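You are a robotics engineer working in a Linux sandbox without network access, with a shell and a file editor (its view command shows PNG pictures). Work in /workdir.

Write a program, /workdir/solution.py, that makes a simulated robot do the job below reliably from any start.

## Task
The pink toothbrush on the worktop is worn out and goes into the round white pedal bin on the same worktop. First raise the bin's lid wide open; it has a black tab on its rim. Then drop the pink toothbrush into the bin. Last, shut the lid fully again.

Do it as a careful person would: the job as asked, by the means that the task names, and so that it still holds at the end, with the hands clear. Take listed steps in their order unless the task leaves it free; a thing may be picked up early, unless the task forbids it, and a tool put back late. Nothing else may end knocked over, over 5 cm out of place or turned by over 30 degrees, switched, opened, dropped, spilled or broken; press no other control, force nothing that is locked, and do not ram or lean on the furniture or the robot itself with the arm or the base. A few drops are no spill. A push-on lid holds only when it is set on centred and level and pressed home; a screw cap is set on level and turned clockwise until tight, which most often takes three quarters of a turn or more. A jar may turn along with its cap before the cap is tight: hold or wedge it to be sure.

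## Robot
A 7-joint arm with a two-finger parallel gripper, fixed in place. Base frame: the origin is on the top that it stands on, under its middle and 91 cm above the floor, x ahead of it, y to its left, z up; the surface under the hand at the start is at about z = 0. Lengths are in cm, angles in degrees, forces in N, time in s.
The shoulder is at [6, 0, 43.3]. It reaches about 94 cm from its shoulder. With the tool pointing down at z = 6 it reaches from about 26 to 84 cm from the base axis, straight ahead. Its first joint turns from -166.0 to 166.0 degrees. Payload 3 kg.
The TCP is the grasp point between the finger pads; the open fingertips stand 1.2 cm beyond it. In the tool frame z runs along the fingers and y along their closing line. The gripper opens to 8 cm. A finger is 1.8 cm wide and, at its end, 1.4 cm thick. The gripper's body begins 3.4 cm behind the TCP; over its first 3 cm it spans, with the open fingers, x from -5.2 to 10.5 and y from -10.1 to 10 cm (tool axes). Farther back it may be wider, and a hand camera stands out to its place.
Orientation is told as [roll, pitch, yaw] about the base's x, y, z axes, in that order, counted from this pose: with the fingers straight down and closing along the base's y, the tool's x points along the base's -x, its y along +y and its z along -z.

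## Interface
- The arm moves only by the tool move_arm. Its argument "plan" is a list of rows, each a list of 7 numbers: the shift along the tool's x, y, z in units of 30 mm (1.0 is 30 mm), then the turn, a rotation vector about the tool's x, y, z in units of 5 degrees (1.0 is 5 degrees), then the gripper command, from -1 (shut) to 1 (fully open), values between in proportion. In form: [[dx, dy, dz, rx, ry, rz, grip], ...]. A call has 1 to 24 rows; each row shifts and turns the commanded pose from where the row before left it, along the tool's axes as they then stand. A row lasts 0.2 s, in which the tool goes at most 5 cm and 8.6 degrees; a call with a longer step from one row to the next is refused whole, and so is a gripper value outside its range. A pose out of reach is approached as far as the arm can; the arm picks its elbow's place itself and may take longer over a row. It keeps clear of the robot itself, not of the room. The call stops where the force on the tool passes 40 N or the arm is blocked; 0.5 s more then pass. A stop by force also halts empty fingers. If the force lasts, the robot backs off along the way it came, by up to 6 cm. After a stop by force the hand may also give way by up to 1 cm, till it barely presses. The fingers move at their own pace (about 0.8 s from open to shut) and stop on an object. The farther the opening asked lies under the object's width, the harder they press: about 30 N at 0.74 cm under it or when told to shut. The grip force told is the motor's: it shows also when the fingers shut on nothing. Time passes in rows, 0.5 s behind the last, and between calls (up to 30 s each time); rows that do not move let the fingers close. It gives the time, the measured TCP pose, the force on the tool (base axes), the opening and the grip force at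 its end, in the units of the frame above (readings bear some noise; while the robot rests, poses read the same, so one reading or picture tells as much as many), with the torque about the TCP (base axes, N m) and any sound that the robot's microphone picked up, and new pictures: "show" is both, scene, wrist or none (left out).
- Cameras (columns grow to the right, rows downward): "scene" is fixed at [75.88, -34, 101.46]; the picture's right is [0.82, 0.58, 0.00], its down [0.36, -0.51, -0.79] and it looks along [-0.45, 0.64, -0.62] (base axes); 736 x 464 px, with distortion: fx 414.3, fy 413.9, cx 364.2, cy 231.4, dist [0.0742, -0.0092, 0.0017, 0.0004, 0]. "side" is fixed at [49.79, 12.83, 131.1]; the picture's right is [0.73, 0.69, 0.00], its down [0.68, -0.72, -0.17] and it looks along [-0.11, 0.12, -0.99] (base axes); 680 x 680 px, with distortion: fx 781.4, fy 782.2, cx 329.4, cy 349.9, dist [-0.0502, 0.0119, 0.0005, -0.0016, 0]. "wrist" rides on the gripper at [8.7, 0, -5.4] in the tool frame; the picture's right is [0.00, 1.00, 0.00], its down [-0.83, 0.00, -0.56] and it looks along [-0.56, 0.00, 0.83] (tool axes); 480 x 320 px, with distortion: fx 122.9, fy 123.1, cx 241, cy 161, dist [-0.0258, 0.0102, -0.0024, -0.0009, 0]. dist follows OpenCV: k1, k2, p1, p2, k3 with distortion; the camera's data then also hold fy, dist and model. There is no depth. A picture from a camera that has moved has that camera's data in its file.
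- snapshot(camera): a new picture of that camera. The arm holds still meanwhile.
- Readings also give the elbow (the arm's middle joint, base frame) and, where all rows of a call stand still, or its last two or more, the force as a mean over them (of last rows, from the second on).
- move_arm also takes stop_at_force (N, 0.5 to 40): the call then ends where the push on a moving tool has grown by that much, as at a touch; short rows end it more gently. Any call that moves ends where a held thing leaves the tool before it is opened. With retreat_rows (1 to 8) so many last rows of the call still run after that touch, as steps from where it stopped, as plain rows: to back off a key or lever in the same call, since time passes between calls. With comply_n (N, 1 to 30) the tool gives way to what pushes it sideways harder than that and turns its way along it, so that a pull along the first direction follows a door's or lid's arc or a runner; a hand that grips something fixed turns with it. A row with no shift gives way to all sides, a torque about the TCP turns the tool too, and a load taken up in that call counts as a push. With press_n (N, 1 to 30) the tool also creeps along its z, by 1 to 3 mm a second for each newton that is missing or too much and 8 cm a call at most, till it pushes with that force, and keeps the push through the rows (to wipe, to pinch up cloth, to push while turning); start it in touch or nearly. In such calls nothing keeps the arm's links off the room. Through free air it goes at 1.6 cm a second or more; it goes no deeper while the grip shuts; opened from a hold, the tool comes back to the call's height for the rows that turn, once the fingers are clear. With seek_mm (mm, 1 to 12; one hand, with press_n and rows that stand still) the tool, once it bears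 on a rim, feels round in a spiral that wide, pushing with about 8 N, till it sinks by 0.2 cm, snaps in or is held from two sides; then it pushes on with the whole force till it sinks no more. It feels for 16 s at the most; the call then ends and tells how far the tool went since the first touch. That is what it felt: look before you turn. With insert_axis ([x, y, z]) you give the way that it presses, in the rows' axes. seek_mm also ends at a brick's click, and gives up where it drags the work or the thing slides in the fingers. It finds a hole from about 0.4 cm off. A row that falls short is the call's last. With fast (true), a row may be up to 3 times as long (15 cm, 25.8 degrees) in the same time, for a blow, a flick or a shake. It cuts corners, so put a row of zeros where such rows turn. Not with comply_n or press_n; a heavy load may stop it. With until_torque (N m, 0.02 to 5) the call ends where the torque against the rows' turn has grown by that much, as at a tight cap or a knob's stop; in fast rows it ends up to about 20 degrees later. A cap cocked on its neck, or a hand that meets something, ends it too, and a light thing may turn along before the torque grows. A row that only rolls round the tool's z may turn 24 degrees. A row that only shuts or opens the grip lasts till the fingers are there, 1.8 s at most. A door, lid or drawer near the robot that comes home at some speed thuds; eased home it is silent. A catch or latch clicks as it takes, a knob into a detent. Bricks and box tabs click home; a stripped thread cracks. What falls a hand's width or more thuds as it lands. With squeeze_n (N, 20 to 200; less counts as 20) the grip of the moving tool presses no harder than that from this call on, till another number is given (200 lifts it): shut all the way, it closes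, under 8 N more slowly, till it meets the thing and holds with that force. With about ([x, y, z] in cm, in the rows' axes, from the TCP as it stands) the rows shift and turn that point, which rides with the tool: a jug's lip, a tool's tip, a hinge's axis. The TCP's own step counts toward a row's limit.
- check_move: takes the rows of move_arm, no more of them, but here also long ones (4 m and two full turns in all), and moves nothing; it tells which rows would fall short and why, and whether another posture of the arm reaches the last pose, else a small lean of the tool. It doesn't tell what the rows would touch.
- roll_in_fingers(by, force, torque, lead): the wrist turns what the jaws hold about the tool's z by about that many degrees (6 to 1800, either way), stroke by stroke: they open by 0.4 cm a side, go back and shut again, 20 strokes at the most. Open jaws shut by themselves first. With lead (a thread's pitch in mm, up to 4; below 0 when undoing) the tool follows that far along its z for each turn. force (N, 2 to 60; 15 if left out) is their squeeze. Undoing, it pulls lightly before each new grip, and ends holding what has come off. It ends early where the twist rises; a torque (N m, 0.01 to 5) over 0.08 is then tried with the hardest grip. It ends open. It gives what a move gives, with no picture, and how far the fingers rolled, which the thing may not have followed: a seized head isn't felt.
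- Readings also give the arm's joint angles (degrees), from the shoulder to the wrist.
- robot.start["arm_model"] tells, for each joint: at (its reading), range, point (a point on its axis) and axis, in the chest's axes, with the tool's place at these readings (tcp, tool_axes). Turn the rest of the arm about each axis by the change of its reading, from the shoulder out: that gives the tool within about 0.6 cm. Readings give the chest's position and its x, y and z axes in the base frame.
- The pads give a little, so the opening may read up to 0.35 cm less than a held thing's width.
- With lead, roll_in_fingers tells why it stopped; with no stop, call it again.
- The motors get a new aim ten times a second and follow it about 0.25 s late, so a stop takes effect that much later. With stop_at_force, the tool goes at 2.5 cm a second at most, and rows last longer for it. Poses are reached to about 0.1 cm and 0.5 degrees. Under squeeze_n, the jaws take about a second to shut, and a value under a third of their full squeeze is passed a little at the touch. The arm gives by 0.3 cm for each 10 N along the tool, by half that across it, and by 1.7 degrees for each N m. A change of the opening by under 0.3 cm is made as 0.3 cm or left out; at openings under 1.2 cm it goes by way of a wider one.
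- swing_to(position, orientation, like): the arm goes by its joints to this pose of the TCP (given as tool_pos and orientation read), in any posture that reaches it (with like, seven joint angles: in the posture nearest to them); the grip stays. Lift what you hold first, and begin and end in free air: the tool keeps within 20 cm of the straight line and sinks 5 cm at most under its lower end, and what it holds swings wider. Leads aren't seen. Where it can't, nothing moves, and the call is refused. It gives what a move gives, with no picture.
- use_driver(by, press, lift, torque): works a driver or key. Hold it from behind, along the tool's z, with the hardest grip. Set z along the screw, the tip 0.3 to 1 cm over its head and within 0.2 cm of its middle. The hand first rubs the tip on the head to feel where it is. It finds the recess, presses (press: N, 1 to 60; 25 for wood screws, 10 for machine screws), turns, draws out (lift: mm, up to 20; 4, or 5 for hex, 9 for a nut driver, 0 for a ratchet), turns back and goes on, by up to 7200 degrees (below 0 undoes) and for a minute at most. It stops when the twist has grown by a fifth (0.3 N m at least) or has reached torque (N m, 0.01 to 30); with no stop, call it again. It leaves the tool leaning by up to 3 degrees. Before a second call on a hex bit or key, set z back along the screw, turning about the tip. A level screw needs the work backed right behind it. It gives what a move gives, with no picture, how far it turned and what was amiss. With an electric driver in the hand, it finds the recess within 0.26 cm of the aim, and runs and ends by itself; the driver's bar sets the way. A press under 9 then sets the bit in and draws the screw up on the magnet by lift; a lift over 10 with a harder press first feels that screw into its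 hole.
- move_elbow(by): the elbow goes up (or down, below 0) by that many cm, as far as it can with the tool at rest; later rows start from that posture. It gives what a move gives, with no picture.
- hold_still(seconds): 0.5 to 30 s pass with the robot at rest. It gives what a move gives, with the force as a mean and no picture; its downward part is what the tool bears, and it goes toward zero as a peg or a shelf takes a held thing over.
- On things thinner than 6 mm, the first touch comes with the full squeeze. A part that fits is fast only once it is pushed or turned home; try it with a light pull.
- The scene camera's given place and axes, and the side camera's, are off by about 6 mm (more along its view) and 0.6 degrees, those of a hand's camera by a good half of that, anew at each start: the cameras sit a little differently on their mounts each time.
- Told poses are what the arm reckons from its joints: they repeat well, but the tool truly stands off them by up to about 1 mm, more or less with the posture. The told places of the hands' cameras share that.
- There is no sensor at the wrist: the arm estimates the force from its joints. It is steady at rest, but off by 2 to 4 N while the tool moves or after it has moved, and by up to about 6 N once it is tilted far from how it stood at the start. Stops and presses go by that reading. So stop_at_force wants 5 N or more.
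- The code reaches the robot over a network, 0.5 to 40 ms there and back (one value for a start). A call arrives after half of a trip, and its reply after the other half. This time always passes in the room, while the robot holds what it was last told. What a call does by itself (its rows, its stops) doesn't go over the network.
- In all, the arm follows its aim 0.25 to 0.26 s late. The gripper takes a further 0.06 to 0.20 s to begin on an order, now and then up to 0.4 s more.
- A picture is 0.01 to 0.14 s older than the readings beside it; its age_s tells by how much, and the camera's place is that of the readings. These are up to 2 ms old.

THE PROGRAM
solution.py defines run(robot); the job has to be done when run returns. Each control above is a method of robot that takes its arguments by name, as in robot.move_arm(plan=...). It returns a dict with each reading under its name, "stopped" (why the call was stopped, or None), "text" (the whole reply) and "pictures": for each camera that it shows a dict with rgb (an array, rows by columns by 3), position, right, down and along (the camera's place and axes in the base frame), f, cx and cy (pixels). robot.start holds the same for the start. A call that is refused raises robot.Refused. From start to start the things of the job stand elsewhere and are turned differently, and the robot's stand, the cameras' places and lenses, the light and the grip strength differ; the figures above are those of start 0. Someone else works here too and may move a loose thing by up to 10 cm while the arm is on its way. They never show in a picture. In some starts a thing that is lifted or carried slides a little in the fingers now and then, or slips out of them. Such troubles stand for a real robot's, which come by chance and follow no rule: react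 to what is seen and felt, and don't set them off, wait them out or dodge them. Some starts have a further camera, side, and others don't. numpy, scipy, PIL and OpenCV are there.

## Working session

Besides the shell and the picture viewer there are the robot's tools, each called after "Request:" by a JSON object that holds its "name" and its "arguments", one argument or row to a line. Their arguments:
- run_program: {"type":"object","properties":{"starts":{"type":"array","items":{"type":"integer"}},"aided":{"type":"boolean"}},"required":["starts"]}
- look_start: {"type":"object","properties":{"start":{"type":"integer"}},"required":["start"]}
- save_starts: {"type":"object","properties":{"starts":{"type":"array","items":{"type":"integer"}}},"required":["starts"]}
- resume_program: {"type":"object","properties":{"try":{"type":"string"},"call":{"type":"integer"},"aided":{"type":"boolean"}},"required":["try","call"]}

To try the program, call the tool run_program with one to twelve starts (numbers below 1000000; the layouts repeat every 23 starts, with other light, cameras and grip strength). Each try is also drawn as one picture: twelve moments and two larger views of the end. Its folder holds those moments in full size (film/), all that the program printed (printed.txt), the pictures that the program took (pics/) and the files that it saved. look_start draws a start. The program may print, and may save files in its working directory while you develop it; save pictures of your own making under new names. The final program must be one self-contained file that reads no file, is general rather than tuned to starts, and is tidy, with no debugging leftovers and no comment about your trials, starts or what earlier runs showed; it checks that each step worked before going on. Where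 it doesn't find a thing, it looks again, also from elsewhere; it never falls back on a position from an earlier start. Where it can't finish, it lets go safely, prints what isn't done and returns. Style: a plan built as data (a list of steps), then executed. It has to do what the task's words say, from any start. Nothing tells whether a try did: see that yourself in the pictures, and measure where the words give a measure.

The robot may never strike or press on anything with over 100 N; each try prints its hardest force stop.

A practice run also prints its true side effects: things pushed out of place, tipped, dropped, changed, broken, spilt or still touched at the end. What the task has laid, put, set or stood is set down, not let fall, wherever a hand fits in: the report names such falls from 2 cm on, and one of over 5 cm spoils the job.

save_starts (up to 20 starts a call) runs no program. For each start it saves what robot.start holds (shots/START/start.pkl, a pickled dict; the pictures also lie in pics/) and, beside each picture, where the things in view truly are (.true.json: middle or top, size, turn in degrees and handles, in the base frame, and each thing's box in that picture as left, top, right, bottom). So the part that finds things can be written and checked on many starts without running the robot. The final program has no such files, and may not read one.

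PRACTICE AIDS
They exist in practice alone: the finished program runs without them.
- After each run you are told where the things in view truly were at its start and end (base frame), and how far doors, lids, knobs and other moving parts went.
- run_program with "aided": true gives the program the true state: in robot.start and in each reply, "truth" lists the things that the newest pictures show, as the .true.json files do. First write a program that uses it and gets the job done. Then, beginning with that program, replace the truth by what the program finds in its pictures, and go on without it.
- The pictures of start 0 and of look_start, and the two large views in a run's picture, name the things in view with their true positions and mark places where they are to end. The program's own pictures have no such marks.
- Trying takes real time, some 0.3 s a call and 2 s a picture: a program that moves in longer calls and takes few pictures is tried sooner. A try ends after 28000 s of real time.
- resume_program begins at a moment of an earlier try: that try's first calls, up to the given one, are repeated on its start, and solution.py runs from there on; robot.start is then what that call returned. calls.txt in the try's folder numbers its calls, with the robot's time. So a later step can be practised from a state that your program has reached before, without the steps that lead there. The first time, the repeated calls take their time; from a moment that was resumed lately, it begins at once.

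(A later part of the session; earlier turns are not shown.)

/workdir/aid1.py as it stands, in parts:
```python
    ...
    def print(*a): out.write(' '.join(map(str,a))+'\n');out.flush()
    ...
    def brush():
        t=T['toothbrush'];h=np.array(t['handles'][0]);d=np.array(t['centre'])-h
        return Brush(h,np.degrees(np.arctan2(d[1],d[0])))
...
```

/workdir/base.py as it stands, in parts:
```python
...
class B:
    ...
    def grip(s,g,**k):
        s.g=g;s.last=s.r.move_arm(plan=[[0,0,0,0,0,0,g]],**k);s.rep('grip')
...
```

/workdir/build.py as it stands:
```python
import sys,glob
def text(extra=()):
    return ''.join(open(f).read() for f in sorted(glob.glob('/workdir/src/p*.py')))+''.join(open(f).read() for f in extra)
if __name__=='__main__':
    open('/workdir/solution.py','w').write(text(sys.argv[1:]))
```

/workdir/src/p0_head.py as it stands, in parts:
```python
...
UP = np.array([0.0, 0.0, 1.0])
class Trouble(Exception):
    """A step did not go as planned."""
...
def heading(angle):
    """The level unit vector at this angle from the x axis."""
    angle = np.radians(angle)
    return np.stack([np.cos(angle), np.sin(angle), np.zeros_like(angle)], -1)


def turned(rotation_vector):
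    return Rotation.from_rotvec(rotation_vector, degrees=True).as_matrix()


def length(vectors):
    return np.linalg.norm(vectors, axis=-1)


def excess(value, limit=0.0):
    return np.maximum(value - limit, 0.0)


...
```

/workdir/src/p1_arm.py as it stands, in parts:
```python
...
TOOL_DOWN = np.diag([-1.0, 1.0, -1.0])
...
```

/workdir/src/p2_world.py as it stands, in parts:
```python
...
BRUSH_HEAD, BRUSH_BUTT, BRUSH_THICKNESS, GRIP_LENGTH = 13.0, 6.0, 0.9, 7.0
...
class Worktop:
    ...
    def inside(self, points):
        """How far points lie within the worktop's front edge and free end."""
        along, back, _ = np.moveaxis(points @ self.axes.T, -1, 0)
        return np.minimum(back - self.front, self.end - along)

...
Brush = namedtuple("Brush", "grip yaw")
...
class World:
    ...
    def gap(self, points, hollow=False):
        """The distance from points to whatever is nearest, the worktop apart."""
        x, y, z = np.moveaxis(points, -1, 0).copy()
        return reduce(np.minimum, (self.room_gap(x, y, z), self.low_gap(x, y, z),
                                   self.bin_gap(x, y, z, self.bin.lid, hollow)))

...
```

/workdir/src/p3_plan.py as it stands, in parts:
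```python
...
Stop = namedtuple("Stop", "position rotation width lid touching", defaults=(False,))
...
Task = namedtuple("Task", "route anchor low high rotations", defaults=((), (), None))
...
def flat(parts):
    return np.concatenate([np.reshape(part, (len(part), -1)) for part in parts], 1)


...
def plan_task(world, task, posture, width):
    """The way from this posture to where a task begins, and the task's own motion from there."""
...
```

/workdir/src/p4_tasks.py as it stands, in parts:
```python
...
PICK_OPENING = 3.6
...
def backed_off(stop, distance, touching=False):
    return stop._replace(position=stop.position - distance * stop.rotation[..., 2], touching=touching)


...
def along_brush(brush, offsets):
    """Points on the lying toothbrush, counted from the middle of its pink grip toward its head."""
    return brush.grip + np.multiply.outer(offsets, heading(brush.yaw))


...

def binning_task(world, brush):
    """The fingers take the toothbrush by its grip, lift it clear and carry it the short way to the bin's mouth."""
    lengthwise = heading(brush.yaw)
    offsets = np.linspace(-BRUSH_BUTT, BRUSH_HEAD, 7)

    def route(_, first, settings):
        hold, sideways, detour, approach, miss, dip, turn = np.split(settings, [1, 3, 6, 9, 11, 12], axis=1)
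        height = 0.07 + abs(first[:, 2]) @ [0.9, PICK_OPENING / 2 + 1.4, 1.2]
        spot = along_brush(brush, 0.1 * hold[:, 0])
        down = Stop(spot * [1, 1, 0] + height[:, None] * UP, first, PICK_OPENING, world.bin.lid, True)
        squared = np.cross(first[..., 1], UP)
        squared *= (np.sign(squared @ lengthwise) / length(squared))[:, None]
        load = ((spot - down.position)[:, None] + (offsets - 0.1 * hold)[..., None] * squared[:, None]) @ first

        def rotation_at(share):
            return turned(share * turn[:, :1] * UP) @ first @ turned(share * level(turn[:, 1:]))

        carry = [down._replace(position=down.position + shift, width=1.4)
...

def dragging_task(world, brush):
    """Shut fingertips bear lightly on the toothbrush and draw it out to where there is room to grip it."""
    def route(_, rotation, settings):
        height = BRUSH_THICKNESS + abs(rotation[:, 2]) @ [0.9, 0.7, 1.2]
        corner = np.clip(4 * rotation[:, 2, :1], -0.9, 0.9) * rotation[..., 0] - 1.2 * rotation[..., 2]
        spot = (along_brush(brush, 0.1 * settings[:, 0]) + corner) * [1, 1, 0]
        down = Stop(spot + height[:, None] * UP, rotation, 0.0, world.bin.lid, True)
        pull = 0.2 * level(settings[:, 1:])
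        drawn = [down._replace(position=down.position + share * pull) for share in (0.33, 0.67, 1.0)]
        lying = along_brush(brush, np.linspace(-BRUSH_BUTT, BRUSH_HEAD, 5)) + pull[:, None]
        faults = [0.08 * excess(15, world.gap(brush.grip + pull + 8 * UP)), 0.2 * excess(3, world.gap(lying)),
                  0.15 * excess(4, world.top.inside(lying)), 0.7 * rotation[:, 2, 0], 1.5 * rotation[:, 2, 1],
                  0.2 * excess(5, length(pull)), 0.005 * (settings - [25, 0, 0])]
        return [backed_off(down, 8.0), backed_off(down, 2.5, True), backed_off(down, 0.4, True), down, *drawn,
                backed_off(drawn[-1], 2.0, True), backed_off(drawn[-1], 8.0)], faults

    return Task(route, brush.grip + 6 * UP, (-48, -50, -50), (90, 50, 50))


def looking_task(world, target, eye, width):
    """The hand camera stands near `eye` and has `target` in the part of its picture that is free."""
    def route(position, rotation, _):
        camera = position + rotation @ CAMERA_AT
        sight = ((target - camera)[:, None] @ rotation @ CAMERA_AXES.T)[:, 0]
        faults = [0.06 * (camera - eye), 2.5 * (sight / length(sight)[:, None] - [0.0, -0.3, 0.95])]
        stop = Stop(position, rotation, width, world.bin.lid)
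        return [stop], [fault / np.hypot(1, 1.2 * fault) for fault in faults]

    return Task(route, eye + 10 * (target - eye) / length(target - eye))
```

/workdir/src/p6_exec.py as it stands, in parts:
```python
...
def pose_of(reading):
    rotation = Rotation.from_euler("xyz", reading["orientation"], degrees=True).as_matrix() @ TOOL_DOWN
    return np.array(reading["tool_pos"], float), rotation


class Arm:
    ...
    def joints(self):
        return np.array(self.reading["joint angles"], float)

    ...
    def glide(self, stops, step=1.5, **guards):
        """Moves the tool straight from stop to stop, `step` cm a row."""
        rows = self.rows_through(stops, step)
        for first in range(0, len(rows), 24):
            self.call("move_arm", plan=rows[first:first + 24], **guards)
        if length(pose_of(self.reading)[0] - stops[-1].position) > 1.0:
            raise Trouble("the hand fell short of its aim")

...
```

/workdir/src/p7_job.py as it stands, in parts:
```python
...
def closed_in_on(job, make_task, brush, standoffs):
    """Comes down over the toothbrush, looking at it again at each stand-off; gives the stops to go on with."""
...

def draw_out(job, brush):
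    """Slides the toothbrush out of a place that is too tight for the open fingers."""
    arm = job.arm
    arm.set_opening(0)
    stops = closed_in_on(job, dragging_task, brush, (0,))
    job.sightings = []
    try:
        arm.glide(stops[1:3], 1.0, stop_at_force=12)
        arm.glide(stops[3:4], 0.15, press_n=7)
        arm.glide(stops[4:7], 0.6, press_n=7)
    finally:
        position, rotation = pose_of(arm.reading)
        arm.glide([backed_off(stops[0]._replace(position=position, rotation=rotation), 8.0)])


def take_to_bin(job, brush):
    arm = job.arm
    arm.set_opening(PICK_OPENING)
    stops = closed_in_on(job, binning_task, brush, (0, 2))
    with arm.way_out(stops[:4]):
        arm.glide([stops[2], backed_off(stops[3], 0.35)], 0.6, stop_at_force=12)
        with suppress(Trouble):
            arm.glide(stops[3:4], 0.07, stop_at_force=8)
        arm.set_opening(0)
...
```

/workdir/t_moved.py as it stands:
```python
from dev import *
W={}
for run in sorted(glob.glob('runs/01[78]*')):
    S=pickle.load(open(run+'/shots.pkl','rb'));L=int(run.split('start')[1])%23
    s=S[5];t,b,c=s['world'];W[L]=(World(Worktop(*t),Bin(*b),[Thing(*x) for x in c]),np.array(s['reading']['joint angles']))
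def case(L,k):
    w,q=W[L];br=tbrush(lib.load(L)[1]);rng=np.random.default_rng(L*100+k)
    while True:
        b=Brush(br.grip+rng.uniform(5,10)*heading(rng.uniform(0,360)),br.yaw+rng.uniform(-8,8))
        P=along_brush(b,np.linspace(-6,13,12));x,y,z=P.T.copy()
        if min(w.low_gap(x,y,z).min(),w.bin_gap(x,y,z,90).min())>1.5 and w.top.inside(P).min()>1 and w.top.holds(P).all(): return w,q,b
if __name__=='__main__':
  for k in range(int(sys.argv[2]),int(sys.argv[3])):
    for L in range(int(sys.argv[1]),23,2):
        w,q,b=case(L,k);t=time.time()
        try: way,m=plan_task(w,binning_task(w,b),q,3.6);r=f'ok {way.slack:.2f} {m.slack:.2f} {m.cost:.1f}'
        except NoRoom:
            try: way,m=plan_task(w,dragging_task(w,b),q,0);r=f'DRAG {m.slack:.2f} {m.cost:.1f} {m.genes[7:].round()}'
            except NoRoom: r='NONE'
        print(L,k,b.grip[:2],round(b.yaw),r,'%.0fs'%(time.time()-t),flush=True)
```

```bash
cd /workdir && python - <<'E'
p='src/p4_tasks.py';s=open(p).read()
a=s.index("def dragging_task");b=s.index("def looking_task")
s=s[:a]+'''def raking_task(world, brush):
    """The fingertips come down beyond the toothbrush and rake it sideways to where there is room to grip it."""
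    lengthwise, crosswise = heading([brush.yaw, brush.yaw + 90])

    def route(_, rotation, settings):
        place, across, along = np.split(settings, 3, axis=1)
        beyond = np.sign(across) * (1.4 + abs(crosswise @ rotation) @ [0.9, PICK_OPENING / 2 + 1.4, 0.9])[:, None]
        spot = along_brush(brush, 0.1 * place[:, 0]) - beyond * crosswise - 0.3 * rotation[..., 2]
        down = Stop(just_over_worktop(spot, rotation, 0.2), rotation, PICK_OPENING, world.bin.lid, True)
        pull = 0.2 * (across * crosswise + along * lengthwise)
        path = [2.5 * UP, 0.0, 0.33 * pull, 0.67 * pull, pull, pull + 2.5 * UP]
        stops = [down._replace(position=down.position + shift) for shift in path]
        lying = along_brush(brush, np.linspace(-BRUSH_BUTT, BRUSH_HEAD, 5)) + pull[:, None]
        skew, roll, pitch = rotation[..., 1] @ crosswise, rotation[:, 2, 1], rotation[:, 2, 0]
        faults = [0.08 * excess(15, world.gap(brush.grip + pull + 8 * UP)), 0.2 * excess(3, world.gap(lying)),
                  0.15 * excess(5, world.top.inside(lying)), 0.05 * excess(20, abs(across)),
                  0.05 * excess(abs(along), 0.6 * abs(across)), 0.015 * (place - 20), 0.005 * across, 0.008 * along,
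                  1.2 * skew, 3 * roll, 20 * excess(abs(roll), 0.08), 0.6 * pitch, 5 * excess(rotation[:, 2, 2], -0.5)]
        return [backed_off(stops[0], 6.0), *stops, backed_off(stops[-1], 6.0)], faults

    alongside = [turned(yaw * UP) @ TOOL_DOWN @ turned([0, pitch, 0])
                 for yaw in (brush.yaw - 90, brush.yaw + 90) for pitch in (-35, 0, 35)]
    return Task(route, brush.grip + 6 * UP, (-30, -60, -30), (70, 60, 30), np.array(alongside))


'''+s[b:]
s=s.replace('''def binning_task(''','''def just_over_worktop(spot, rotation, gap):
    """Where the TCP stands over a spot when the lowest corner of the parted fingers is `gap` off the worktop."""
    height = gap + abs(rotation[:, 2]) @ [0.9, PICK_OPENING / 2 + 1.4, 1.2]
    return spot * [1, 1, 0] + height[:, None] * UP


def binning_task(''')
s=s.replace("""        height = 0.07 + abs(first[:, 2]) @ [0.9, PICK_OPENING / 2 + 1.4, 1.2]
""","").replace("down = Stop(spot * [1, 1, 0] + height[:, None] * UP, first,","down = Stop(just_over_worktop(spot, first, 0.07), first,")
open(p,'w').write(s)
p='src/p7_job.py';s=open(p).read()
a=s.index("def draw_out");b=s.index("def take_to_bin")
s=s[:a]+'''def draw_out(job, brush):
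    """Slides the toothbrush out of a place that is too tight to grip it in."""
    arm = job.arm
    stops = closed_in_on(job, raking_task, brush, (0,))
    job.sightings = []
    try:
        arm.glide(stops[1:2], 1.0, stop_at_force=12)
        arm.glide(stops[2:3], 0.2, stop_at_force=10)
        arm.glide(stops[3:6], 0.5, stop_at_force=12)
    finally:
        raised = stops[1]._replace(position=pose_of(arm.reading)[0] * [1, 1, 0] + stops[1].position * UP)
        arm.glide([raised, backed_off(raised, 6.0)])


'''+s[b:]
open(p,'w').write(s)
E
sed -i 's/dragging_task(w,b),q,0)/raking_task(w,b),q,3.6)/' t_moved.py
cat > t_rake.py <<'E'
from t_moved import *
C=[(14,1),(20,1),(2,2),(16,2),(6,3),(22,3),(0,4),(20,4),(7,0),(7,1),(17,1),(19,1),(21,1),(7,2),(17,3),(7,4)]
for L,k in C[int(sys.argv[1])::2]:
    w,q,b=case(L,k);out=f'{L} {k} {b.grip[:2]} {b.yaw:.0f}:';t=time.time()
    for n in range(3):
        try: way,m=plan_task(w,raking_task(w,b),q,3.6)
        except NoRoom: out+=' NONE';break
        R=m.stops[2].rotation;pull=m.stops[5].position-m.stops[2].position;q=m.joints[-1]
        out+=f' rake {m.slack:.2f}/{m.cost:.1f} {m.genes[7:].round()} skew {R[:,1]@heading(b.yaw+90):.2f} roll {R[2,1]:.2f} pitch {R[2,0]:.2f}'
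        b=Brush(b.grip+pull*(1-1/length(pull)),b.yaw)
        try: way,m=plan_task(w,binning_task(w,b),q,3.6);out+=f' -> ok {m.slack:.2f}/{m.cost:.1f}';break
        except NoRoom: out+=' -> again'
    print(out,'%.0fs'%(time.time()-t),flush=True)
E
(python t_rake.py 0 > /tmp/a.txt & python t_rake.py 1 > /tmp/b.txt; wait); cat /tmp/a.txt /tmp/b.txt
```

```text
14 1 [  3.9 -20.1] -11: rake 0.66/0.4 [ 21. -37.   3.] skew -0.00 roll -0.04 pitch 0.57 -> ok 0.49/0.6 5s
2 2 [  8.7 -17.5] 173: rake 0.61/0.7 [ 6. 42. -2.] skew -0.01 roll -0.07 pitch 0.66 -> ok 0.48/0.8 5s
6 3 [  5.2 -16.6] -20: rake 0.36/1.4 [ 40. -19.  -4.] skew 0.18 roll -0.07 pitch 0.67 -> again rake 0.13/1.1 [23. 15. 11.] skew -0.05 roll -0.02 pitch 0.53 -> again rake 0.38/1.3 [ 34. -18. -11.] skew 0.08 roll -0.07 pitch 0.65 -> again 55s
0 4 [16.9 12.6] -70: rake -0.16/2.3 [ 35. -10.   9.] skew 0.33 roll 0.08 pitch 0.63 -> again rake -0.21/2.5 [31. -9.  8.] skew 0.30 roll 0.07 pitch 0.66 -> again rake -0.23/2.8 [26. -6.  6.] skew 0.28 roll 0.06 pitch 0.68 -> again 60s
7 0 [  7.6 -19.4] -170: rake 0.37/0.9 [49. 20.  3.] skew -0.00 roll -0.03 pitch -0.23 -> ok 0.42/2.8 5s
17 1 [  5.3 -17.7] -174: rake 0.61/0.8 [32. 30.  3.] skew 0.00 roll -0.03 pitch 0.65 -> ok 0.30/1.9 5s
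21 1 [  3.7 -15.5] 39: rake 0.25/2.4 [-30. -27.  -7.] skew -0.48 roll -0.05 pitch 0.72 -> ok 0.47/1.4 7s
17 3 [  0.4 -18.1] -171: rake 0.62/0.6 [23. 33.  5.] skew -0.00 roll 0.07 pitch 0.63 -> ok 0.49/1.0 5s
20 1 [  5.8 -15.9] 10: rake -0.11/2.0 [10. 11. -8.] skew 0.05 roll 0.08 pitch 0.63 -> again rake -0.17/2.4 [12.  9. -7.] skew 0.06 roll 0.08 pitch 0.67 -> again rake -0.23/2.7 [15.  8. -7.] skew -0.08 roll 0.08 pitch 0.67 -> again 60s
16 2 [  8.6 -16.2] 162: rake 0.39/1.5 [-20.  57.  -2.] skew -0.23 roll -0.04 pitch 0.70 -> ok 0.52/0.5 4s
22 3 [  9.  -20.4] -172: rake 0.65/0.4 [23. 29. -2.] skew -0.00 roll -0.03 pitch 0.58 -> ok 0.58/0.7 4s
20 4 [  1.7 -14.8] 17: rake -0.14/2.4 [12.  8. -8.] skew -0.07 roll 0.08 pitch 0.67 -> again rake -0.16/2.7 [12.  5. -6.] skew -0.08 roll 0.08 pitch 0.67 -> again rake -0.16/2.8 [12.  4. -5.] skew -0.09 roll 0.08 pitch 0.67 -> again 60s
7 1 [ 17.  -28.5] -172: rake 0.04/2.1 [34.  9. -1.] skew -0.49 roll 0.02 pitch -0.19 -> again rake 0.01/2.2 [36.  7. -2.] skew -0.39 roll 0.01 pitch -0.26 -> again rake 0.01/2.3 [37.  5. -2.] skew -0.37 roll 0.01 pitch -0.27 -> again 65s
19 1 [20.7 -2. ] 103: rake 0.11/1.5 [10. 12. -9.] skew 0.17 roll 0.04 pitch 0.55 -> again rake 0.05/1.8 [13.  9. -7.] skew 0.21 roll 0.05 pitch 0.57 -> again rake 0.02/2.0 [15.  6. -5.] skew 0.23 roll 0.05 pitch 0.59 -> again 63s
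7 2 [  9.8 -20.5] -176: rake 0.68/0.7 [31. 18. 12.] skew -0.00 roll -0.07 pitch -0.22 -> ok 0.34/3.0 6s
7 4 [ 12.5 -30.8] -174: rake -0.01/2.2 [34.  6.  7.] skew -0.14 roll 0.02 pitch -0.27 -> again rake -0.02/2.3 [34.  5.  7.] skew -0.10 roll 0.02 pitch -0.29 -> again rake -0.02/2.4 [33.  4.  7.] skew 0.04 roll 0.03 pitch -0.30 -> again 69s
```

```bash
cd /workdir && python - <<'E'
p='src/p4_tasks.py';s=open(p).read()
a=s.index("def raking_task");b=s.index("def looking_task")
s=s[:a]+'''def raking_task(world, brush):
    """The fingertips come down beyond the toothbrush and rake it sideways to where there is room to grip it."""
    def tightness(pull):
        lying = along_brush(brush, np.linspace(-BRUSH_BUTT, BRUSH_HEAD, 5)) + pull[:, None]
        return flat([0.1 * excess(15, world.gap(brush.grip + pull + 8 * UP)), 0.2 * excess(3, world.gap(lying)),
                     0.15 * excess(5, world.top.inside(lying))])

    sides = heading([brush.yaw - 90, brush.yaw + 90])
    lengthwise, outward = heading(brush.yaw), sides[length(tightness(5 * sides)).argmin()]

    def route(_, rotation, settings):
        place, across, along = np.split(settings, 3, axis=1)
        beyond = 1.25 + abs(outward @ rotation) @ [0.9, PICK_OPENING / 2 + 1.4, 0.9]
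        spot = along_brush(brush, 0.1 * place[:, 0]) - beyond[:, None] * outward - 0.3 * rotation[..., 2]
        down = Stop(just_over_worktop(spot, rotation, 0.2), rotation, PICK_OPENING, world.bin.lid, True)
        pull = 0.2 * (across * outward + along * lengthwise)
        stroke = pull + 0.8 * outward
        path = [2.0 * UP, 0.0, 0.33 * stroke, 0.67 * stroke, stroke, stroke + 2.0 * UP]
        stops = [down._replace(position=down.position + shift) for shift in path]
        skew, roll, pitch = rotation[..., 1] @ outward, rotation[:, 2, 1], rotation[:, 2, 0]
        faults = [tightness(pull), 0.05 * excess(abs(along), 0.6 * across), 0.015 * (place - 20), 0.004 * across,
                  0.008 * along, 1.2 * skew, 3 * roll, 20 * excess(abs(roll), 0.08), 0.4 * pitch,
                  5 * excess(rotation[:, 2, 2], -0.5)]
        return [backed_off(stops[0], 6.0), *stops, backed_off(stops[-1], 6.0)], faults

    alongside = [turned(yaw * UP) @ TOOL_DOWN @ turned([0, pitch, 0])
                 for yaw in (brush.yaw - 90, brush.yaw + 90) for pitch in (-40, 0, 40)]
    return Task(route, brush.grip + 6 * UP, (-30, 20, -30), (70, 60, 30), np.array(alongside))


'''+s[b:]
open(p,'w').write(s)
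E
sed -i 's/(1-1\/length(pull))/(1-.8\/length(pull))/' t_rake.py
(python t_rake.py 0 > /tmp/a.txt & python t_rake.py 1 > /tmp/b.txt; wait); cat /tmp/a.txt /tmp/b.txt
```

```text
14 1 [  3.9 -20.1] -11: rake 0.72/0.3 [21. 38.  2.] skew 0.00 roll -0.04 pitch 0.57 -> ok 0.55/0.6 5s
2 2 [  8.7 -17.5] 173: rake 0.74/0.6 [10. 42. -1.] skew -0.01 roll -0.07 pitch 0.65 -> ok 0.48/0.7 5s
6 3 [  5.2 -16.6] -20: rake 0.23/1.5 [38. 20. -1.] skew 0.17 roll -0.07 pitch 0.66 -> ok -0.12/3.3 17s
0 4 [16.9 12.6] -70: rake 0.00/2.1 [42. 40. 27.] skew 0.29 roll -0.05 pitch 0.73 -> ok 0.47/1.2 8s
7 0 [  7.6 -19.4] -170: rake 0.59/1.0 [38. 22. 15.] skew 0.34 roll 0.08 pitch 0.60 -> ok 0.45/1.7 9s
17 1 [  5.3 -17.7] -174: rake 0.64/0.7 [20. 31. 20.] skew 0.00 roll -0.04 pitch 0.65 -> ok 0.50/0.9 5s
21 1 [  3.7 -15.5] 39: rake 0.25/2.4 [-30.  32.  -6.] skew -0.46 roll -0.05 pitch 0.72 -> ok 0.48/1.2 8s
17 3 [  0.4 -18.1] -171: rake 0.70/0.6 [25. 34.  7.] skew -0.00 roll 0.06 pitch 0.63 -> ok 0.56/0.7 5s
20 1 [  5.8 -15.9] 10: rake 0.16/1.6 [-13.  45. -27.] skew -0.09 roll 0.05 pitch 0.73 -> ok 0.75/0.6 7s
16 2 [  8.6 -16.2] 162: rake 0.44/1.2 [-17.  58.  -5.] skew -0.22 roll 0.05 pitch 0.70 -> ok 0.59/0.5 5s
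22 3 [  9.  -20.4] -172: rake 0.76/0.3 [20. 30. -5.] skew -0.01 roll 0.03 pitch 0.59 -> ok 0.68/0.6 5s
20 4 [  1.7 -14.8] 17: rake 0.03/2.5 [-30.  52. -18.] skew -0.18 roll -0.05 pitch 0.76 -> ok 0.58/0.5 7s
7 1 [ 17.  -28.5] -172: NONE 4s
19 1 [20.7 -2. ] 103: rake 0.02/1.8 [-19.  20.   4.] skew 0.10 roll -0.05 pitch 0.67 -> ok 0.00/2.7 20s
7 2 [  9.8 -20.5] -176: rake 0.57/1.0 [44. 20. 14.] skew 0.00 roll -0.08 pitch -0.17 -> ok 0.38/2.4 6s
7 4 [ 12.5 -30.8] -174: rake 0.00/3.8 [ 70.  20. -12.] skew -0.16 roll 0.09 pitch -0.34 -> again rake 0.24/1.7 [62. 20. 12.] skew -0.24 roll 0.08 pitch -0.23 -> ok 0.00/6.5 39s
```

```bash
cd /workdir && cat > force_tight.py <<'E'

_take=take_to_bin;_n=[0]
def take_to_bin(job,brush):
    _n[0]+=1
    if _n[0]==1:
        g=brush.grip;target=np.array([19.5,g[1]]) if g[1]>-10 else np.array([min(g[0],11),-16.8])
        job.world.gap=lambda p,hollow=False:15-3*length(p[...,:2]-target) if p.ndim==2 else np.full(p.shape[:-1],10.)
        try: draw_out(job,brush)
        except Trouble:
            _n[0]=0;raise
        finally: del job.world.gap
        raise Trouble('pushed into a tight place')
    return _take(job,brush)
_run0=run
def run(robot):
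    robot.start['pictures'].pop('side',None)
    _run0(robot)
E
python build.py force_tight.py dbg.py
```

```text
(no output)
```

Request:
{"name": "run_program", "arguments": {
  "starts": [129,137,132,135,138,134]
}}

```text
start 129: the program ran to its end; ended at 228 s after 121 calls; force stops 0; side effects: none; picture: runs/020_start129/film.png
truly, at the start (base frame, cm): pedal bin lid middle [49.4, -19.8, 36.3], turned to -0.0 degrees (shut 0.0, open 94.0); toothbrush middle [10.5, -28.7, 0.8], turned -6.0 degrees; pedal bin middle [49.4, -19.9, 17.3], turned -147.0 degrees
truly, at the end (base frame, cm): pedal bin lid middle [49.4, -19.8, 36.3], turned to -0.0 degrees (shut 0.0, open 94.0); toothbrush middle [50.2, -20.0, 3.2], turned 12.0 degrees; pedal bin middle [49.4, -19.9, 17.3], turned -147.0 degrees
truly, parts that move: pedal bin lid turns from 0 (shut) to 94 (open) degrees: -0 at the start, -0 to 89.7 on the way, -0 at the end; soap dispenser pump slides from 0 (shut) to 13 (open) mm: -0 at the start, -0 to -0 on the way, -0 at the end; pedal turns from 0 (shut) to 6 (open) degrees: -0 at the start, -0 to -0 on the way, -0 at the end; top sink unit drawer slides from 0 (shut) to 475 (open) mm: 0 at the start, 0 to 0 on the way, 0 at the end; second sink unit drawer slides from 0 (shut) to 475 (open) mm: 0 at the start, 0 to 0 on the way, 0 at the end
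drop the toothbrush into the bin: pushed into a tight place
Done: the toothbrush is in the bin and the lid is shut.

start 137: the program ran to its end; ended at 416 s after 283 calls; force stops 4, the hardest at 40 N; side effects: none; picture: runs/020_start137/film.png
truly, at the start (base frame, cm): pedal bin lid middle [35.1, -51.7, 36.3], turned to -0.0 degrees (shut 0.0, open 94.0); toothbrush middle [12.1, -21.8, 0.8], turned -169.0 degrees; pedal bin middle [35.2, -51.7, 17.3], turned -71.0 degrees
truly, at the end (base frame, cm): pedal bin lid middle [46.5, -48.0, 47.5], turned to 90.0 degrees (shut 0.0, open 94.0); toothbrush middle [7.9, -16.5, 0.8], turned 174.0 degrees; pedal bin middle [32.9, -51.3, 17.3], turned -77.0 degrees
truly, parts that move: pedal bin lid turns from 0 (shut) to 94 (open) degrees: -0 at the start, -0 to 90 on the way, 90 at the end; pedal turns from 0 (shut) to 6 (open) degrees: -0 at the start, -0 to -0 on the way, -0 at the end; soap dispenser pump slides from 0 (shut) to 13 (open) mm: -0 at the start, -0 to -0 on the way, -0 at the end; second sink unit drawer slides from 0 (shut) to 475 (open) mm: 0 at the start, 0 to 0 on the way, 0 at the end; third sink unit drawer slides from 0 (shut) to 475 (open) mm: 0 at the start, 0 to 0 on the way, 0 at the end
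in: a move was stopped (stopped in row 8: the force on the tool changed by as much as was asked; the commanded pose now lies on the row's line, as far along as the tool got)
drop the toothbrush into the bin: a move was stopped (stopped in row 10: the force on the tool changed by as much as was asked; the commanded pose now lies on the row's line, as far along as the tool got)
drop the toothbrush into the bin: a move was stopped (stopped in row 11: the force on the tool changed by as much as was asked; the commanded pose now lies on the row's line, as far along as the tool got)
drop the toothbrush into the bin: a move was stopped (stopped in row 8: the force on the tool changed by as much as was asked; the commanded pose now lies on the row's line, as far along as the tool got)
drop the toothbrush into the bin: a move was stopped (stopped in row 10: the force on the tool changed by as much as was asked; the commanded pose now lies on the row's line, as far along as the tool got)
drop the toothbrush into the bin: a move was stopped (stopped in row 8: the force on the tool changed by as much as was asked; the commanded pose now lies on the row's line, as far along as the tool got)
drop the toothbrush into the bin: a move was stopped (stopped in row 11: the force on the tool passed its limit at 40 N (the readings are from after the stop); the commanded pose is now the measured one)
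drop the toothbrush into the bin: a move was stopped (stopped in row 11: the force on the tool changed by as much as was asked; the commanded pose now lies on the row's line, as far along as the tool got)
drop the toothbrush into the bin: a move was stopped (stopped in row 12: the force on the tool passed its limit at 40 N (the readings are from after the stop); the commanded pose is now the measured one)
drop the toothbrush into the bin: a move was stopped (stopped in row 12: the force on the tool changed by as much as was asked; the commanded pose now lies on the row's line, as far along as the tool got)
drop the toothbrush into the bin: a move was stopped (stopped in row 8: the force on the tool passed its limit at 40 N (the readings are from after the stop); the commanded pose is now the measured one)
drop the toothbrush into the bin: a move was stopped (stopped in row 7: the force on the tool changed by as much as was asked; the commanded pose now lies on the row's line, as far along as the tool got)
Not done: drop the toothbrush into the bin; shut the lid; take the hand clear

start 132: the program ran to its end; ended at 585 s after 335 calls; force stops 6, the hardest at 40 N; side effects: none; picture: runs/020_start132/film.png
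truly, at the start (base frame, cm): pedal bin lid middle [42.4, -22.4, 36.3], turned to -0.0 degrees (shut 0.0, open 94.0); toothbrush middle [4.2, -24.5, 0.8], turned -176.0 degrees; pedal bin middle [42.5, -22.3, 17.3], turned -40.0 degrees
truly, at the end (base frame, cm): pedal bin lid middle [51.1, -12.6, 47.4], turned to 93.8 degrees (shut 0.0, open 94.0); toothbrush middle [41.7, -23.3, 3.2], turned -105.0 degrees; pedal bin middle [40.9, -23.2, 17.3], turned -44.0 degrees
truly, parts that move: pedal bin lid turns from 0 (shut) to 94 (open) degrees: -0 at the start, -0 to 93.8 on the way, 93.8 at the end; pedal turns from 0 (shut) to 6 (open) degrees: -0 at the start, -0 to -0 on the way, -0 at the end; soap dispenser pump slides from 0 (shut) to 13 (open) mm: -0 at the start, -0 to -0 on the way, -0 at the end; top sink unit drawer slides from 0 (shut) to 475 (open) mm: 0 at the start, 0 to 0 on the way, 0 at the end; second sink unit drawer slides from 0 (shut) to 475 (open) mm: 0 at the start, 0 to 0 on the way, 0 at the end
 the toothbrush into the bin: a move was stopped (stopped in row 7: the force on the tool passed its limit at 40 N (the readings are from after the stop); the commanded pose is now the measured one)
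drop the toothbrush into the bin: a move was stopped (stopped in row 7: the force on the tool passed its limit at 40 N (the readings are from after the stop); the commanded pose is now the measured one)
drop the toothbrush into the bin: a move was stopped (stopped in row 7: the force on the tool passed its limit at 40 N (the readings are from after the stop); the commanded pose is now the measured one)
drop the toothbrush into the bin: a move was stopped (stopped in row 8: the force on the tool passed its limit at 40 N (the readings are from after the stop); the commanded pose is now the measured one)
drop the toothbrush into the bin: a move was stopped (stopped in row 7: the force on the tool changed by as much as was asked; the commanded pose now lies on the row's line, as far along as the tool got)
drop the toothbrush into the bin: a move was stopped (stopped in row 6: the force on the tool passed its limit at 40 N (the readings are from after the stop); the commanded pose is now the measured one)
drop the toothbrush into the bin: a move was stopped (stopped in row 9: the force on the tool passed its limit at 40 N (the readings are from after the stop); the commanded pose is now the measured one)
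drop the toothbrush into the bin: pushed into a tight place
drop the toothbrush into the bin: a move was stopped (stopped in row 8: the force on the tool changed by as much as was asked; the commanded pose now lies on the row's line, as far along as the tool got)
drop the toothbrush into the bin: a move was stopped (stopped in row 9: the force on the tool changed by as much as was asked; the commanded pose now lies on the row's line, as far along as the tool got)
drop the toothbrush into the bin: a move was stopped (stopped in row 13: the force on the tool changed by as much as was asked; the commanded pose now lies on the row's line, as far along as the tool got)
shut the lid: a move was stopped (stopped in row 10: the force on the tool changed by as much as was asked; the commanded pose now lies on the row's line, as far along as the tool got)
shut the lid: there is no room for the hand
shut the lid: there is no room for the hand
shut the lid: there is no room for the hand
shut the lid: the planned motion no longer fits
Not done: shut the lid; take the hand clear

start 135: the program ran to its end; ended at 352 s after 231 calls; force stops 0; side effects: none; picture: runs/020_start135/film.png
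truly, at the start (base frame, cm): pedal bin lid middle [29.4, -48.0, 36.3], turned to -0.0 degrees (shut 0.0, open 94.0); toothbrush middle [7.2, -22.1, 0.8], turned 10.0 degrees; pedal bin middle [29.5, -48.0, 17.3], turned -114.0 degrees
truly, at the end (base frame, cm): pedal bin lid middle [29.4, -48.0, 36.3], turned to -0.0 degrees (shut 0.0, open 94.0); toothbrush middle [28.2, -49.0, 3.1], turned 71.0 degrees; pedal bin middle [29.5, -48.0, 17.3], turned -114.0 degrees
truly, parts that move: pedal bin lid turns from 0 (shut) to 94 (open) degrees: -0 at the start, -0 to 90.6 on the way, -0 at the end; pedal turns from 0 (shut) to 6 (open) degrees: -0 at the start, -0 to -0 on the way, -0 at the end; soap dispenser pump slides from 0 (shut) to 13 (open) mm: -0 at the start, -0 to -0 on the way, -0 at the end; top sink unit drawer slides from 0 (shut) to 475 (open) mm: 0 at the start, 0 to 0 on the way, 0 at the end; second sink unit drawer slides from 0 (shut) to 475 (open) mm: 0 at the start, 0 to 0 on the way, 0 at the end; third sink unit drawer slides from 0 (shut) to 475 (open) mm: 0 at the start, 0 to 0 on the way, 0 at the end
drop the toothbrush into the bin: a move was stopped (stopped in row 6: the force on the tool changed by as much as was asked; the commanded pose now lies on the row's line, as far along as the tool got)
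drop the toothbrush into the bin: a move was stopped (stopped in row 9: the force on the tool changed by as much as was asked; the commanded pose now lies on the row's line, as far along as the tool got)
drop the toothbrush into the bin: a move was stopped (stopped in row 11: the force on the tool changed by as much as was asked; the commanded pose now lies on the row's line, as far along as the tool got)
drop the toothbrush into the bin: a move was stopped (stopped in row 11: the force on the tool changed by as much as was asked; the commanded pose now lies on the row's line, as far along as the tool got)
drop the toothbrush into the bin: a move was stopped (stopped in row 11: the force on the tool changed by as much as was asked; the commanded pose now lies on the row's line, as far along as the tool got)
drop the toothbrush into the bin: pushed into a tight place
Done: the toothbrush is in the bin and the lid is shut.

start 138: the program ran to its end; ended at 301 s after 167 calls; force stops 0; side effects: none; picture: runs/020_start138/film.png
truly, at the start (base frame, cm): pedal bin lid middle [49.7, 28.1, 36.3], turned to -0.0 degrees (shut 0.0, open 94.0); toothbrush middle [27.3, 9.9, 0.8], turned -78.0 degrees; pedal bin middle [49.8, 28.1, 17.3], turned -85.0 degrees
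truly, at the end (base frame, cm): pedal bin lid middle [49.9, 27.7, 36.3], turned to -0.0 degrees (shut 0.0, open 94.0); toothbrush middle [49.8, 26.7, 3.2], turned -62.0 degrees; pedal bin middle [50.0, 27.7, 17.3], turned -83.0 degrees
truly, parts that move: pedal bin lid turns from 0 (shut) to 94 (open) degrees: -0 at the start, -0 to 89.8 on the way, -0 at the end; soap dispenser pump slides from 0 (shut) to 13 (open) mm: -0 at the start, -0 to -0 on the way, -0 at the end; pedal turns from 0 (shut) to 6 (open) degrees: -0 at the start, -0 to -0 on the way, -0 at the end; second sink unit drawer slides from 0 (shut) to 475 (open) mm: 0 at the start, 0 to 0 on the way, 0 at the end; third sink unit drawer slides from 0 (shut) to 475 (open) mm: 0 at the start, 0 to 0 on the way, 0 at the end
drop the toothbrush into the bin: pushed into a tight place
drop the toothbrush into the bin: the hand fell short of its aim
drop the toothbrush into the bin: there is no room for the hand
Done: the toothbrush is in the bin and the lid is shut.

start 134: the program ran to its end; ended at 222 s after 123 calls; force stops 0; side effects: none; picture: runs/020_start134/film.png
truly, at the start (base frame, cm): pedal bin lid middle [54.7, -10.3, 36.3], turned to -0.0 degrees (shut 0.0, open 94.0); toothbrush middle [28.9, 1.6, 0.8], turned 96.0 degrees; pedal bin middle [54.8, -10.3, 17.3], turned -91.0 degrees
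truly, at the end (base frame, cm): pedal bin lid middle [54.7, -10.3, 36.3], turned to -0.0 degrees (shut 0.0, open 94.0); toothbrush middle [53.9, -8.5, 3.2], turned 98.0 degrees; pedal bin middle [54.8, -10.3, 17.3], turned -91.0 degrees
truly, parts that move: pedal bin lid turns from 0 (shut) to 94 (open) degrees: -0 at the start, -0 to 90.4 on the way, -0 at the end; pedal turns from 0 (shut) to 6 (open) degrees: -0 at the start, -0 to -0 on the way, -0 at the end; soap dispenser pump slides from 0 (shut) to 13 (open) mm: -0 at the start, -0 to -0 on the way, -0 at the end; top sink unit drawer slides from 0 (shut) to 475 (open) mm: 0 at the start, 0 to 0 on the way, 0 at the end
drop the toothbrush into the bin: pushed into a tight place
Done: the toothbrush is in the bin and the lid is shut.
```

```bash
cd /workdir && f(){ sed -e 's/a move was stopped (stopped in //' -e 's/; the commanded pose.*got)//' -e 's/the force on the tool//' -e 's/(the readings.*one)//' | grep -v -E "PRINT drop.*row|None|\] w 3\.[56]" | cut -c1-200; }; echo 137; sed -n 17,52p runs/020_start137/out.txt | f; echo 132; sed -n '17,30p' runs/020_start132/out.txt | f;  tail -52 runs/020_start132/out.txt | f; echo 138; sed -n '17,52p' runs/020_start138/out.txt | f
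```

```text
137
  56   sight 6 (array([ 15.5, -21.1]), '191 pink 0.33 head 0.192 d 18')
  57   refit slack 0.78 cost 0.31
  61 call RAISED row 14:  passed its limit at 40 N  2s 78.0 [10.03, -20.74, 2.01] [3.2, 33.2, -84.7] 0.0 [-0.5, 1.0, 2.8]
  67 track 8 (32.7 -51.3 194.2 89.8) like 0.00 1
  69   sight 10 (array([ 14. , -19.2]), '187 pink 0.33 head 0.219 d 18')
  70 plan raking way 1.00 slack 0.64 cost 0.47 [-77.  25.  -1. 151.   7.  41.  -5.] [24. 20. 13.]
  79   sight 11 (array([ 14. , -19.2]), '188 pink 0.33 head 0.237 d 18')
  79   refit slack 0.66 cost 0.46
  86 call RAISED row 9:  changed by as much as was asked 3s 100.5 [10.23, -19.93, 2.02] [3.7, 36.2, -78.3] 0.0 [-3.1, -1.5, 0.7]
  91 track 13 (32.8 -51.3 193.7 89.8) like 0.00 1
  95   sight 15 (array([ 13.5, -18.4]), '187 pink 0.33 head 0.210 d 18')
  97 plan raking way 1.00 slack 0.40 cost 0.76 [-75.  26.  -4. 151.  12.  42.  -6.] [21. 20. 11.]
 100   sight 16 (array([ 13.5, -18.4]), '188 pink 0.33 head 0.236 d 18')
 101   refit slack 0.41 cost 0.75
 103 call RAISED row 8:  changed by as much as was asked 1s 122.9 [10.31, -19.41, 1.93] [3.3, 38.0, -82.6] 0.0 [-3.1, -1.5, 0.6]
 108 track 18 (32.7 -51.2 194.8 90.0) like 0.00 1
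 109   sight 20 (array([ 13.1, -17.5]), '190 pink 0.33 head 0.195 d 18')
 116 plan raking way 1.00 slack 0.16 cost 1.18 [-71.  26.  -5. 151.   8.  42. -10.] [24. 19. 10.]
 121   sight 21 (array([ 13.2, -17.5]), '190 pink 0.33 head 0.236 d 18')
 121   refit slack 0.16 cost 1.17
 124 call RAISED row 10:  changed by as much as was asked 1s 150.6 [9.38, -18.02, 2.01] [5.2, 39.0, -73.2] 0.0 [-1.5, 0.8, 0.3]
 129 track 23 (32.8 -51.3 193.5 89.8) like 0.00 1
 132   sight 25 (array([ 12.6, -16.4]), '188 pink 0.33 head 0.197 d 18')
 136 plan raking way 1.00 slack -0.10 cost 1.90 [-69.  26.  -5. 158.   8.  40.   2.] [19. 19.  9.]
 147   sight 26 (array([ 12.6, -16.4]), '188 pink 0.33 head 0.204 d 18')
 147   refit slack -0.11 cost 1.91
 153 call RAISED row 11:  changed by as much as was asked 2s 178.5 [9.58, -18.03, 2.02] [-4.3, 43.2, -85.0] 0.0 [-2.9, -1.1, -0.3]
132
  65   sight 6 (array([  8. , -24.3]), '183 pink 0.35 head 0.185 d 18')
  65   refit slack 0.57 cost 0.60
  68 call RAISED row 7:  passed its limit at 40 N  1s 72.6 [3.65, -25.1, 2.11] [4.9, 30.0, -87.4] 0.0 [1.3, -0.2, -0.6]
  69 track 7 (42.1 -22.6 229.1 90.0) like 0.57 2
  70   sight 9 (array([  1.2, -23.8]), '187 pink 0.30 head 0.208 d 17')
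  72 plan raking way 1.00 slack 0.78 cost 0.26 [-78.  28. -16. 146.  -0.  40. -17.] [21. 33. -4.]
  76   sight 10 (array([  1.3, -23.8]), '187 pink 0.32 head 0.185 d 17')
  77   refit slack 0.78 cost 0.26
  79 call RAISED row 7:  passed its limit at 40 N  1s 93.5 [-0.43, -24.83, 2.0] [2.4, 34.3, -76.4] 0.0 [-0.2, -0.7, 2.1]
  81 track 11 (42.1 -22.7 229.9 90.4) like 0.57 3
 299   sight 49 (array([  0.8, -19. ]), '195 pink 0.34 head 0.106 d 17')
 300 plan looking way 1.00 slack 0.98 cost 0.03 [-65.  -7. -26. 156. -13.  57. -18.] []
 304   sight 50 (array([  0.6, -18.9]), '195 pink 0.28 head 0.170 d 32')
 321 plan_task RAISED there is no room for the hand 17s 341.7 [4.02, -29.87, 23.93] [5.2, 27.0, -62.1] 3.6 [0.5, -0.8, -0.5]
 323 plan raking way 1.00 slack 0.64 cost 0.50 [-72.  26. -23. 160.  -6.  31. -14.] [27. 27.  5.]
 329   sight 51 (array([  0.7, -19.1]), '195 pink 0.33 head 0.147 d 17')
 329   refit slack 0.64 cost 0.49
 332 call RAISED row 13:  changed by as much as was asked 1s 378.4 [-2.1, -21.91, 1.85] [-1.9, 37.4, -77.4] 3.6 [0.0, -1.2, 1.5]
 333 track 52 (42.3 -22.9 227.8 90.6) like 0.64 2
 334   sight 54 (array([  1.2, -22.7]), '185 pink 0.32 head 0.216 d 17')
 345 plan binning way 1.00 slack 0.23 cost 1.80 [-116.   18.    3.  162.   41.   23.    8.] [ 11.  11. -25.  11. -25. -22.  -2. -19. -14.  -1.  -2.  41.  66. -23.  19.]
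 355   sight 55 (array([  1.2, -22.9]), '185 pink 0.34 head 0.064 d 17')
 356   refit slack 0.44 cost 1.63
 357   sight 56 (array([  1. , -22.9]), '185 pink 0.33 head 0.039 d 12')
 358   refit slack 0.40 cost 1.73
 359      #240 [] [-0.2, -1.4, 4.0] w 1.32 [-0.11, -22.99, 1.85] t 408.9
 364 track 57 (42.0 -22.6 228.3 89.5) like 0.77 3
 366 plan looking way 1.00 slack 0.99 cost 0.03 [-55.  -4.  12. 107.  10.  92.   9.] []
 370 track 58 (41.8 -22.5 228.1 89.3) like 0.87 3
 370 inbin True
 378 plan closing way 1.00 slack 0.08 cost 1.48 [-50. -33.   4. 136.  64.  78. -40.] [-33.  21. -15.  11. -25.   6.  -8.  -0.  55.   7.]
 382 track 59 (41.8 -22.6 229.2 89.5) like 0.65 3
 382   refit slack 0.07 cost 1.46
 383      #265 [] [0.4, 1.4, 1.2] w 5.61 [46.05, -16.78, 62.42] t 459.8
 384 call RAISED row 10:  changed by as much as was asked 1s 463.4 [49.02, -14.42, 60.75] [53.6, -30.8, -31.9] 5.61 [-0.2, 0.9, 0.6]
 384 PRINT shut the lid: row 10:  changed by as much as was asked
 384 plan looking way 1.00 slack 0.99 cost 0.02 [-59. -30.  -7. 128.  -7.  92. -41.] []
 391 track 61 (40.8 -23.2 225.9 94.0) like 0.84 1
 401 plan_task RAISED there is no room for the hand 10s 477.4 [17.99, -33.48, 54.99] [5.1, 10.7, -23.1] 5.61 [0.7, -1.3, 0.6]
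 401 PRINT shut the lid: there is no room for the hand
 401 plan looking way 1.00 slack 0.99 cost 0.03 [-66.   5. -30. 119.  -1.  93. -68.] []
 412 track 62 (40.9 -23.2 225.7 93.9) like 0.77 2
 422 plan_task RAISED there is no room for the hand 10s 499.8 [1.45, -41.8, 38.35] [32.6, 15.9, -23.0] 5.61 [0.3, 1.8, -0.1]
 422 PRINT shut the lid: there is no room for the hand
 423 plan looking way 1.00 slack 0.98 cost 0.02 [  5. -52. -12. 142. -14. 101. -26.] []
 434 track 63 (40.7 -23.4 226.1 93.8) like 0.80 3
 445 plan_task RAISED there is no room for the hand 11s 525.5 [29.27, -8.69, 54.97] [1.0, 11.9, 20.5] 5.61 [0.4, -1.4, 0.1]
 445 PRINT shut the lid: there is no room for the hand
 446 plan looking way 1.00 slack 0.97 cost 0.02 [-27.   1. -34.  97.  -3.  93. -90.] []
 456 track 64 (40.7 -23.4 226.3 93.1) like 0.78 3
 466 plan closing way 1.00 slack -0.13 cost 2.33 [ 18. -57. -42. 148.  23.  35. -18.] [-33.  20.  -2.  -3. -25.  -2. -12.  -3.  59.   6.]
 479 track 65 (40.9 -23.3 227.1 93.8) like 0.77 3
 479 PRINT shut the lid: the planned motion no longer fits
 480      #317 [] [2.1, 0.8, 0.7] w 5.61 [45.86, -16.44, 61.86] t 575.1
 481 plan looking way 1.00 slack 0.99 cost 0.02 [-22. -37. -34. 127. -20.  97. -25.] []
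 485 PRINT Not done: shut the lid; take the hand clear
 485 clock 584.7
138
  66   sight 6 (array([26.9, 13.5]), '283 pink 0.32 head 0.243 d 19')
  66   refit slack 0.78 cost 0.41
  76 PRINT drop the toothbrush into the bin: pushed into a tight place
  80 track 8 (49.4 27.6 184.4 89.4) like 0.00 1
  82   sight 10 (array([19.2, 12.2]), '298 pink 0.32 head 0.246 d 19')
 107 plan_task RAISED there is no room for the hand 25s 84.4 [23.18, 9.95, 9.48] [-4.6, -9.3, -167.1] 3.6 [0.4, 1.0, -0.7]
 113 plan raking way 0.81 slack 0.28 cost 1.21 [-34.  33.  34. 162. -25.  37.  26.] [27. 34. 22.]
 131   sight 11 (array([18.9, 11.8]), '297 pink 0.34 head 0.000 d 19')
 131   refit slack 0.02 cost 1.28
 134 PRINT drop the toothbrush into the bin: the hand fell short of its aim
 137 track 13 (49.5 27.7 184.4 89.3) like 0.00 1
 140   sight 15 (array([18.9, 11.9]), '297 pink 0.34 head 0.000 d 19')
 140 plan looking way 0.97 slack 0.91 cost 0.03 [ 28. -15.  32. 162.   1.  55. -40.] []
 147   sight 16 (array([19.3, 11.9]), '297 pink 0.30 head 0.162 d 33')
 165 plan_task RAISED there is no room for the hand 18s 142.1 [21.82, 22.06, 24.54] [9.3, 24.1, 97.2] 3.6 [-0.1, 1.7, -0.9]
 167 plan raking way 0.71 slack 0.30 cost 1.49 [  15.   30.  -10.  154. -153.  -11.  -36.] [67. 34.  5.]
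 191   sight 17 (array([19. , 12.3]), '298 pink 0.33 head 0.246 d 18')
 191   refit slack 0.25 cost 1.67
 198 PRINT drop the toothbrush into the bin: there is no room for the hand
 202 track 19 (49.7 27.7 183.4 88.7) like 0.19 1
 204   sight 21 (array([24.5, 14.1]), '301 pink 0.32 head 0.233 d 19')
 208 plan binning way 0.80 slack 0.38 cost 1.68 [-75.  54.  53. 162. -79.  36. -77.] [ 11.  35. -31.  28. -14.  12.   2. -26.  15.  -4.  -4.  24. -18.  12.   5.]
 219   sight 22 (array([24.6, 13.9]), '300 pink 0.34 head 0.245 d 18')
 219   refit slack 0.32 cost 1.66
 222   sight 23 (array([24.4, 14. ]), '301 pink 0.31 head 0.153 d 13')
 222   refit slack 0.27 cost 1.79
 224      #125 [] [0.0, 1.4, 2.1] w 1.33 [25.02, 12.97, 1.73] t 223.4
 236 track 24 (50.2 27.9 184.1 86.5) like 0.72 2
 242 plan looking way 0.99 slack 0.90 cost 0.07 [-54.  13. 104. 106. -25.  85. -31.] []
```

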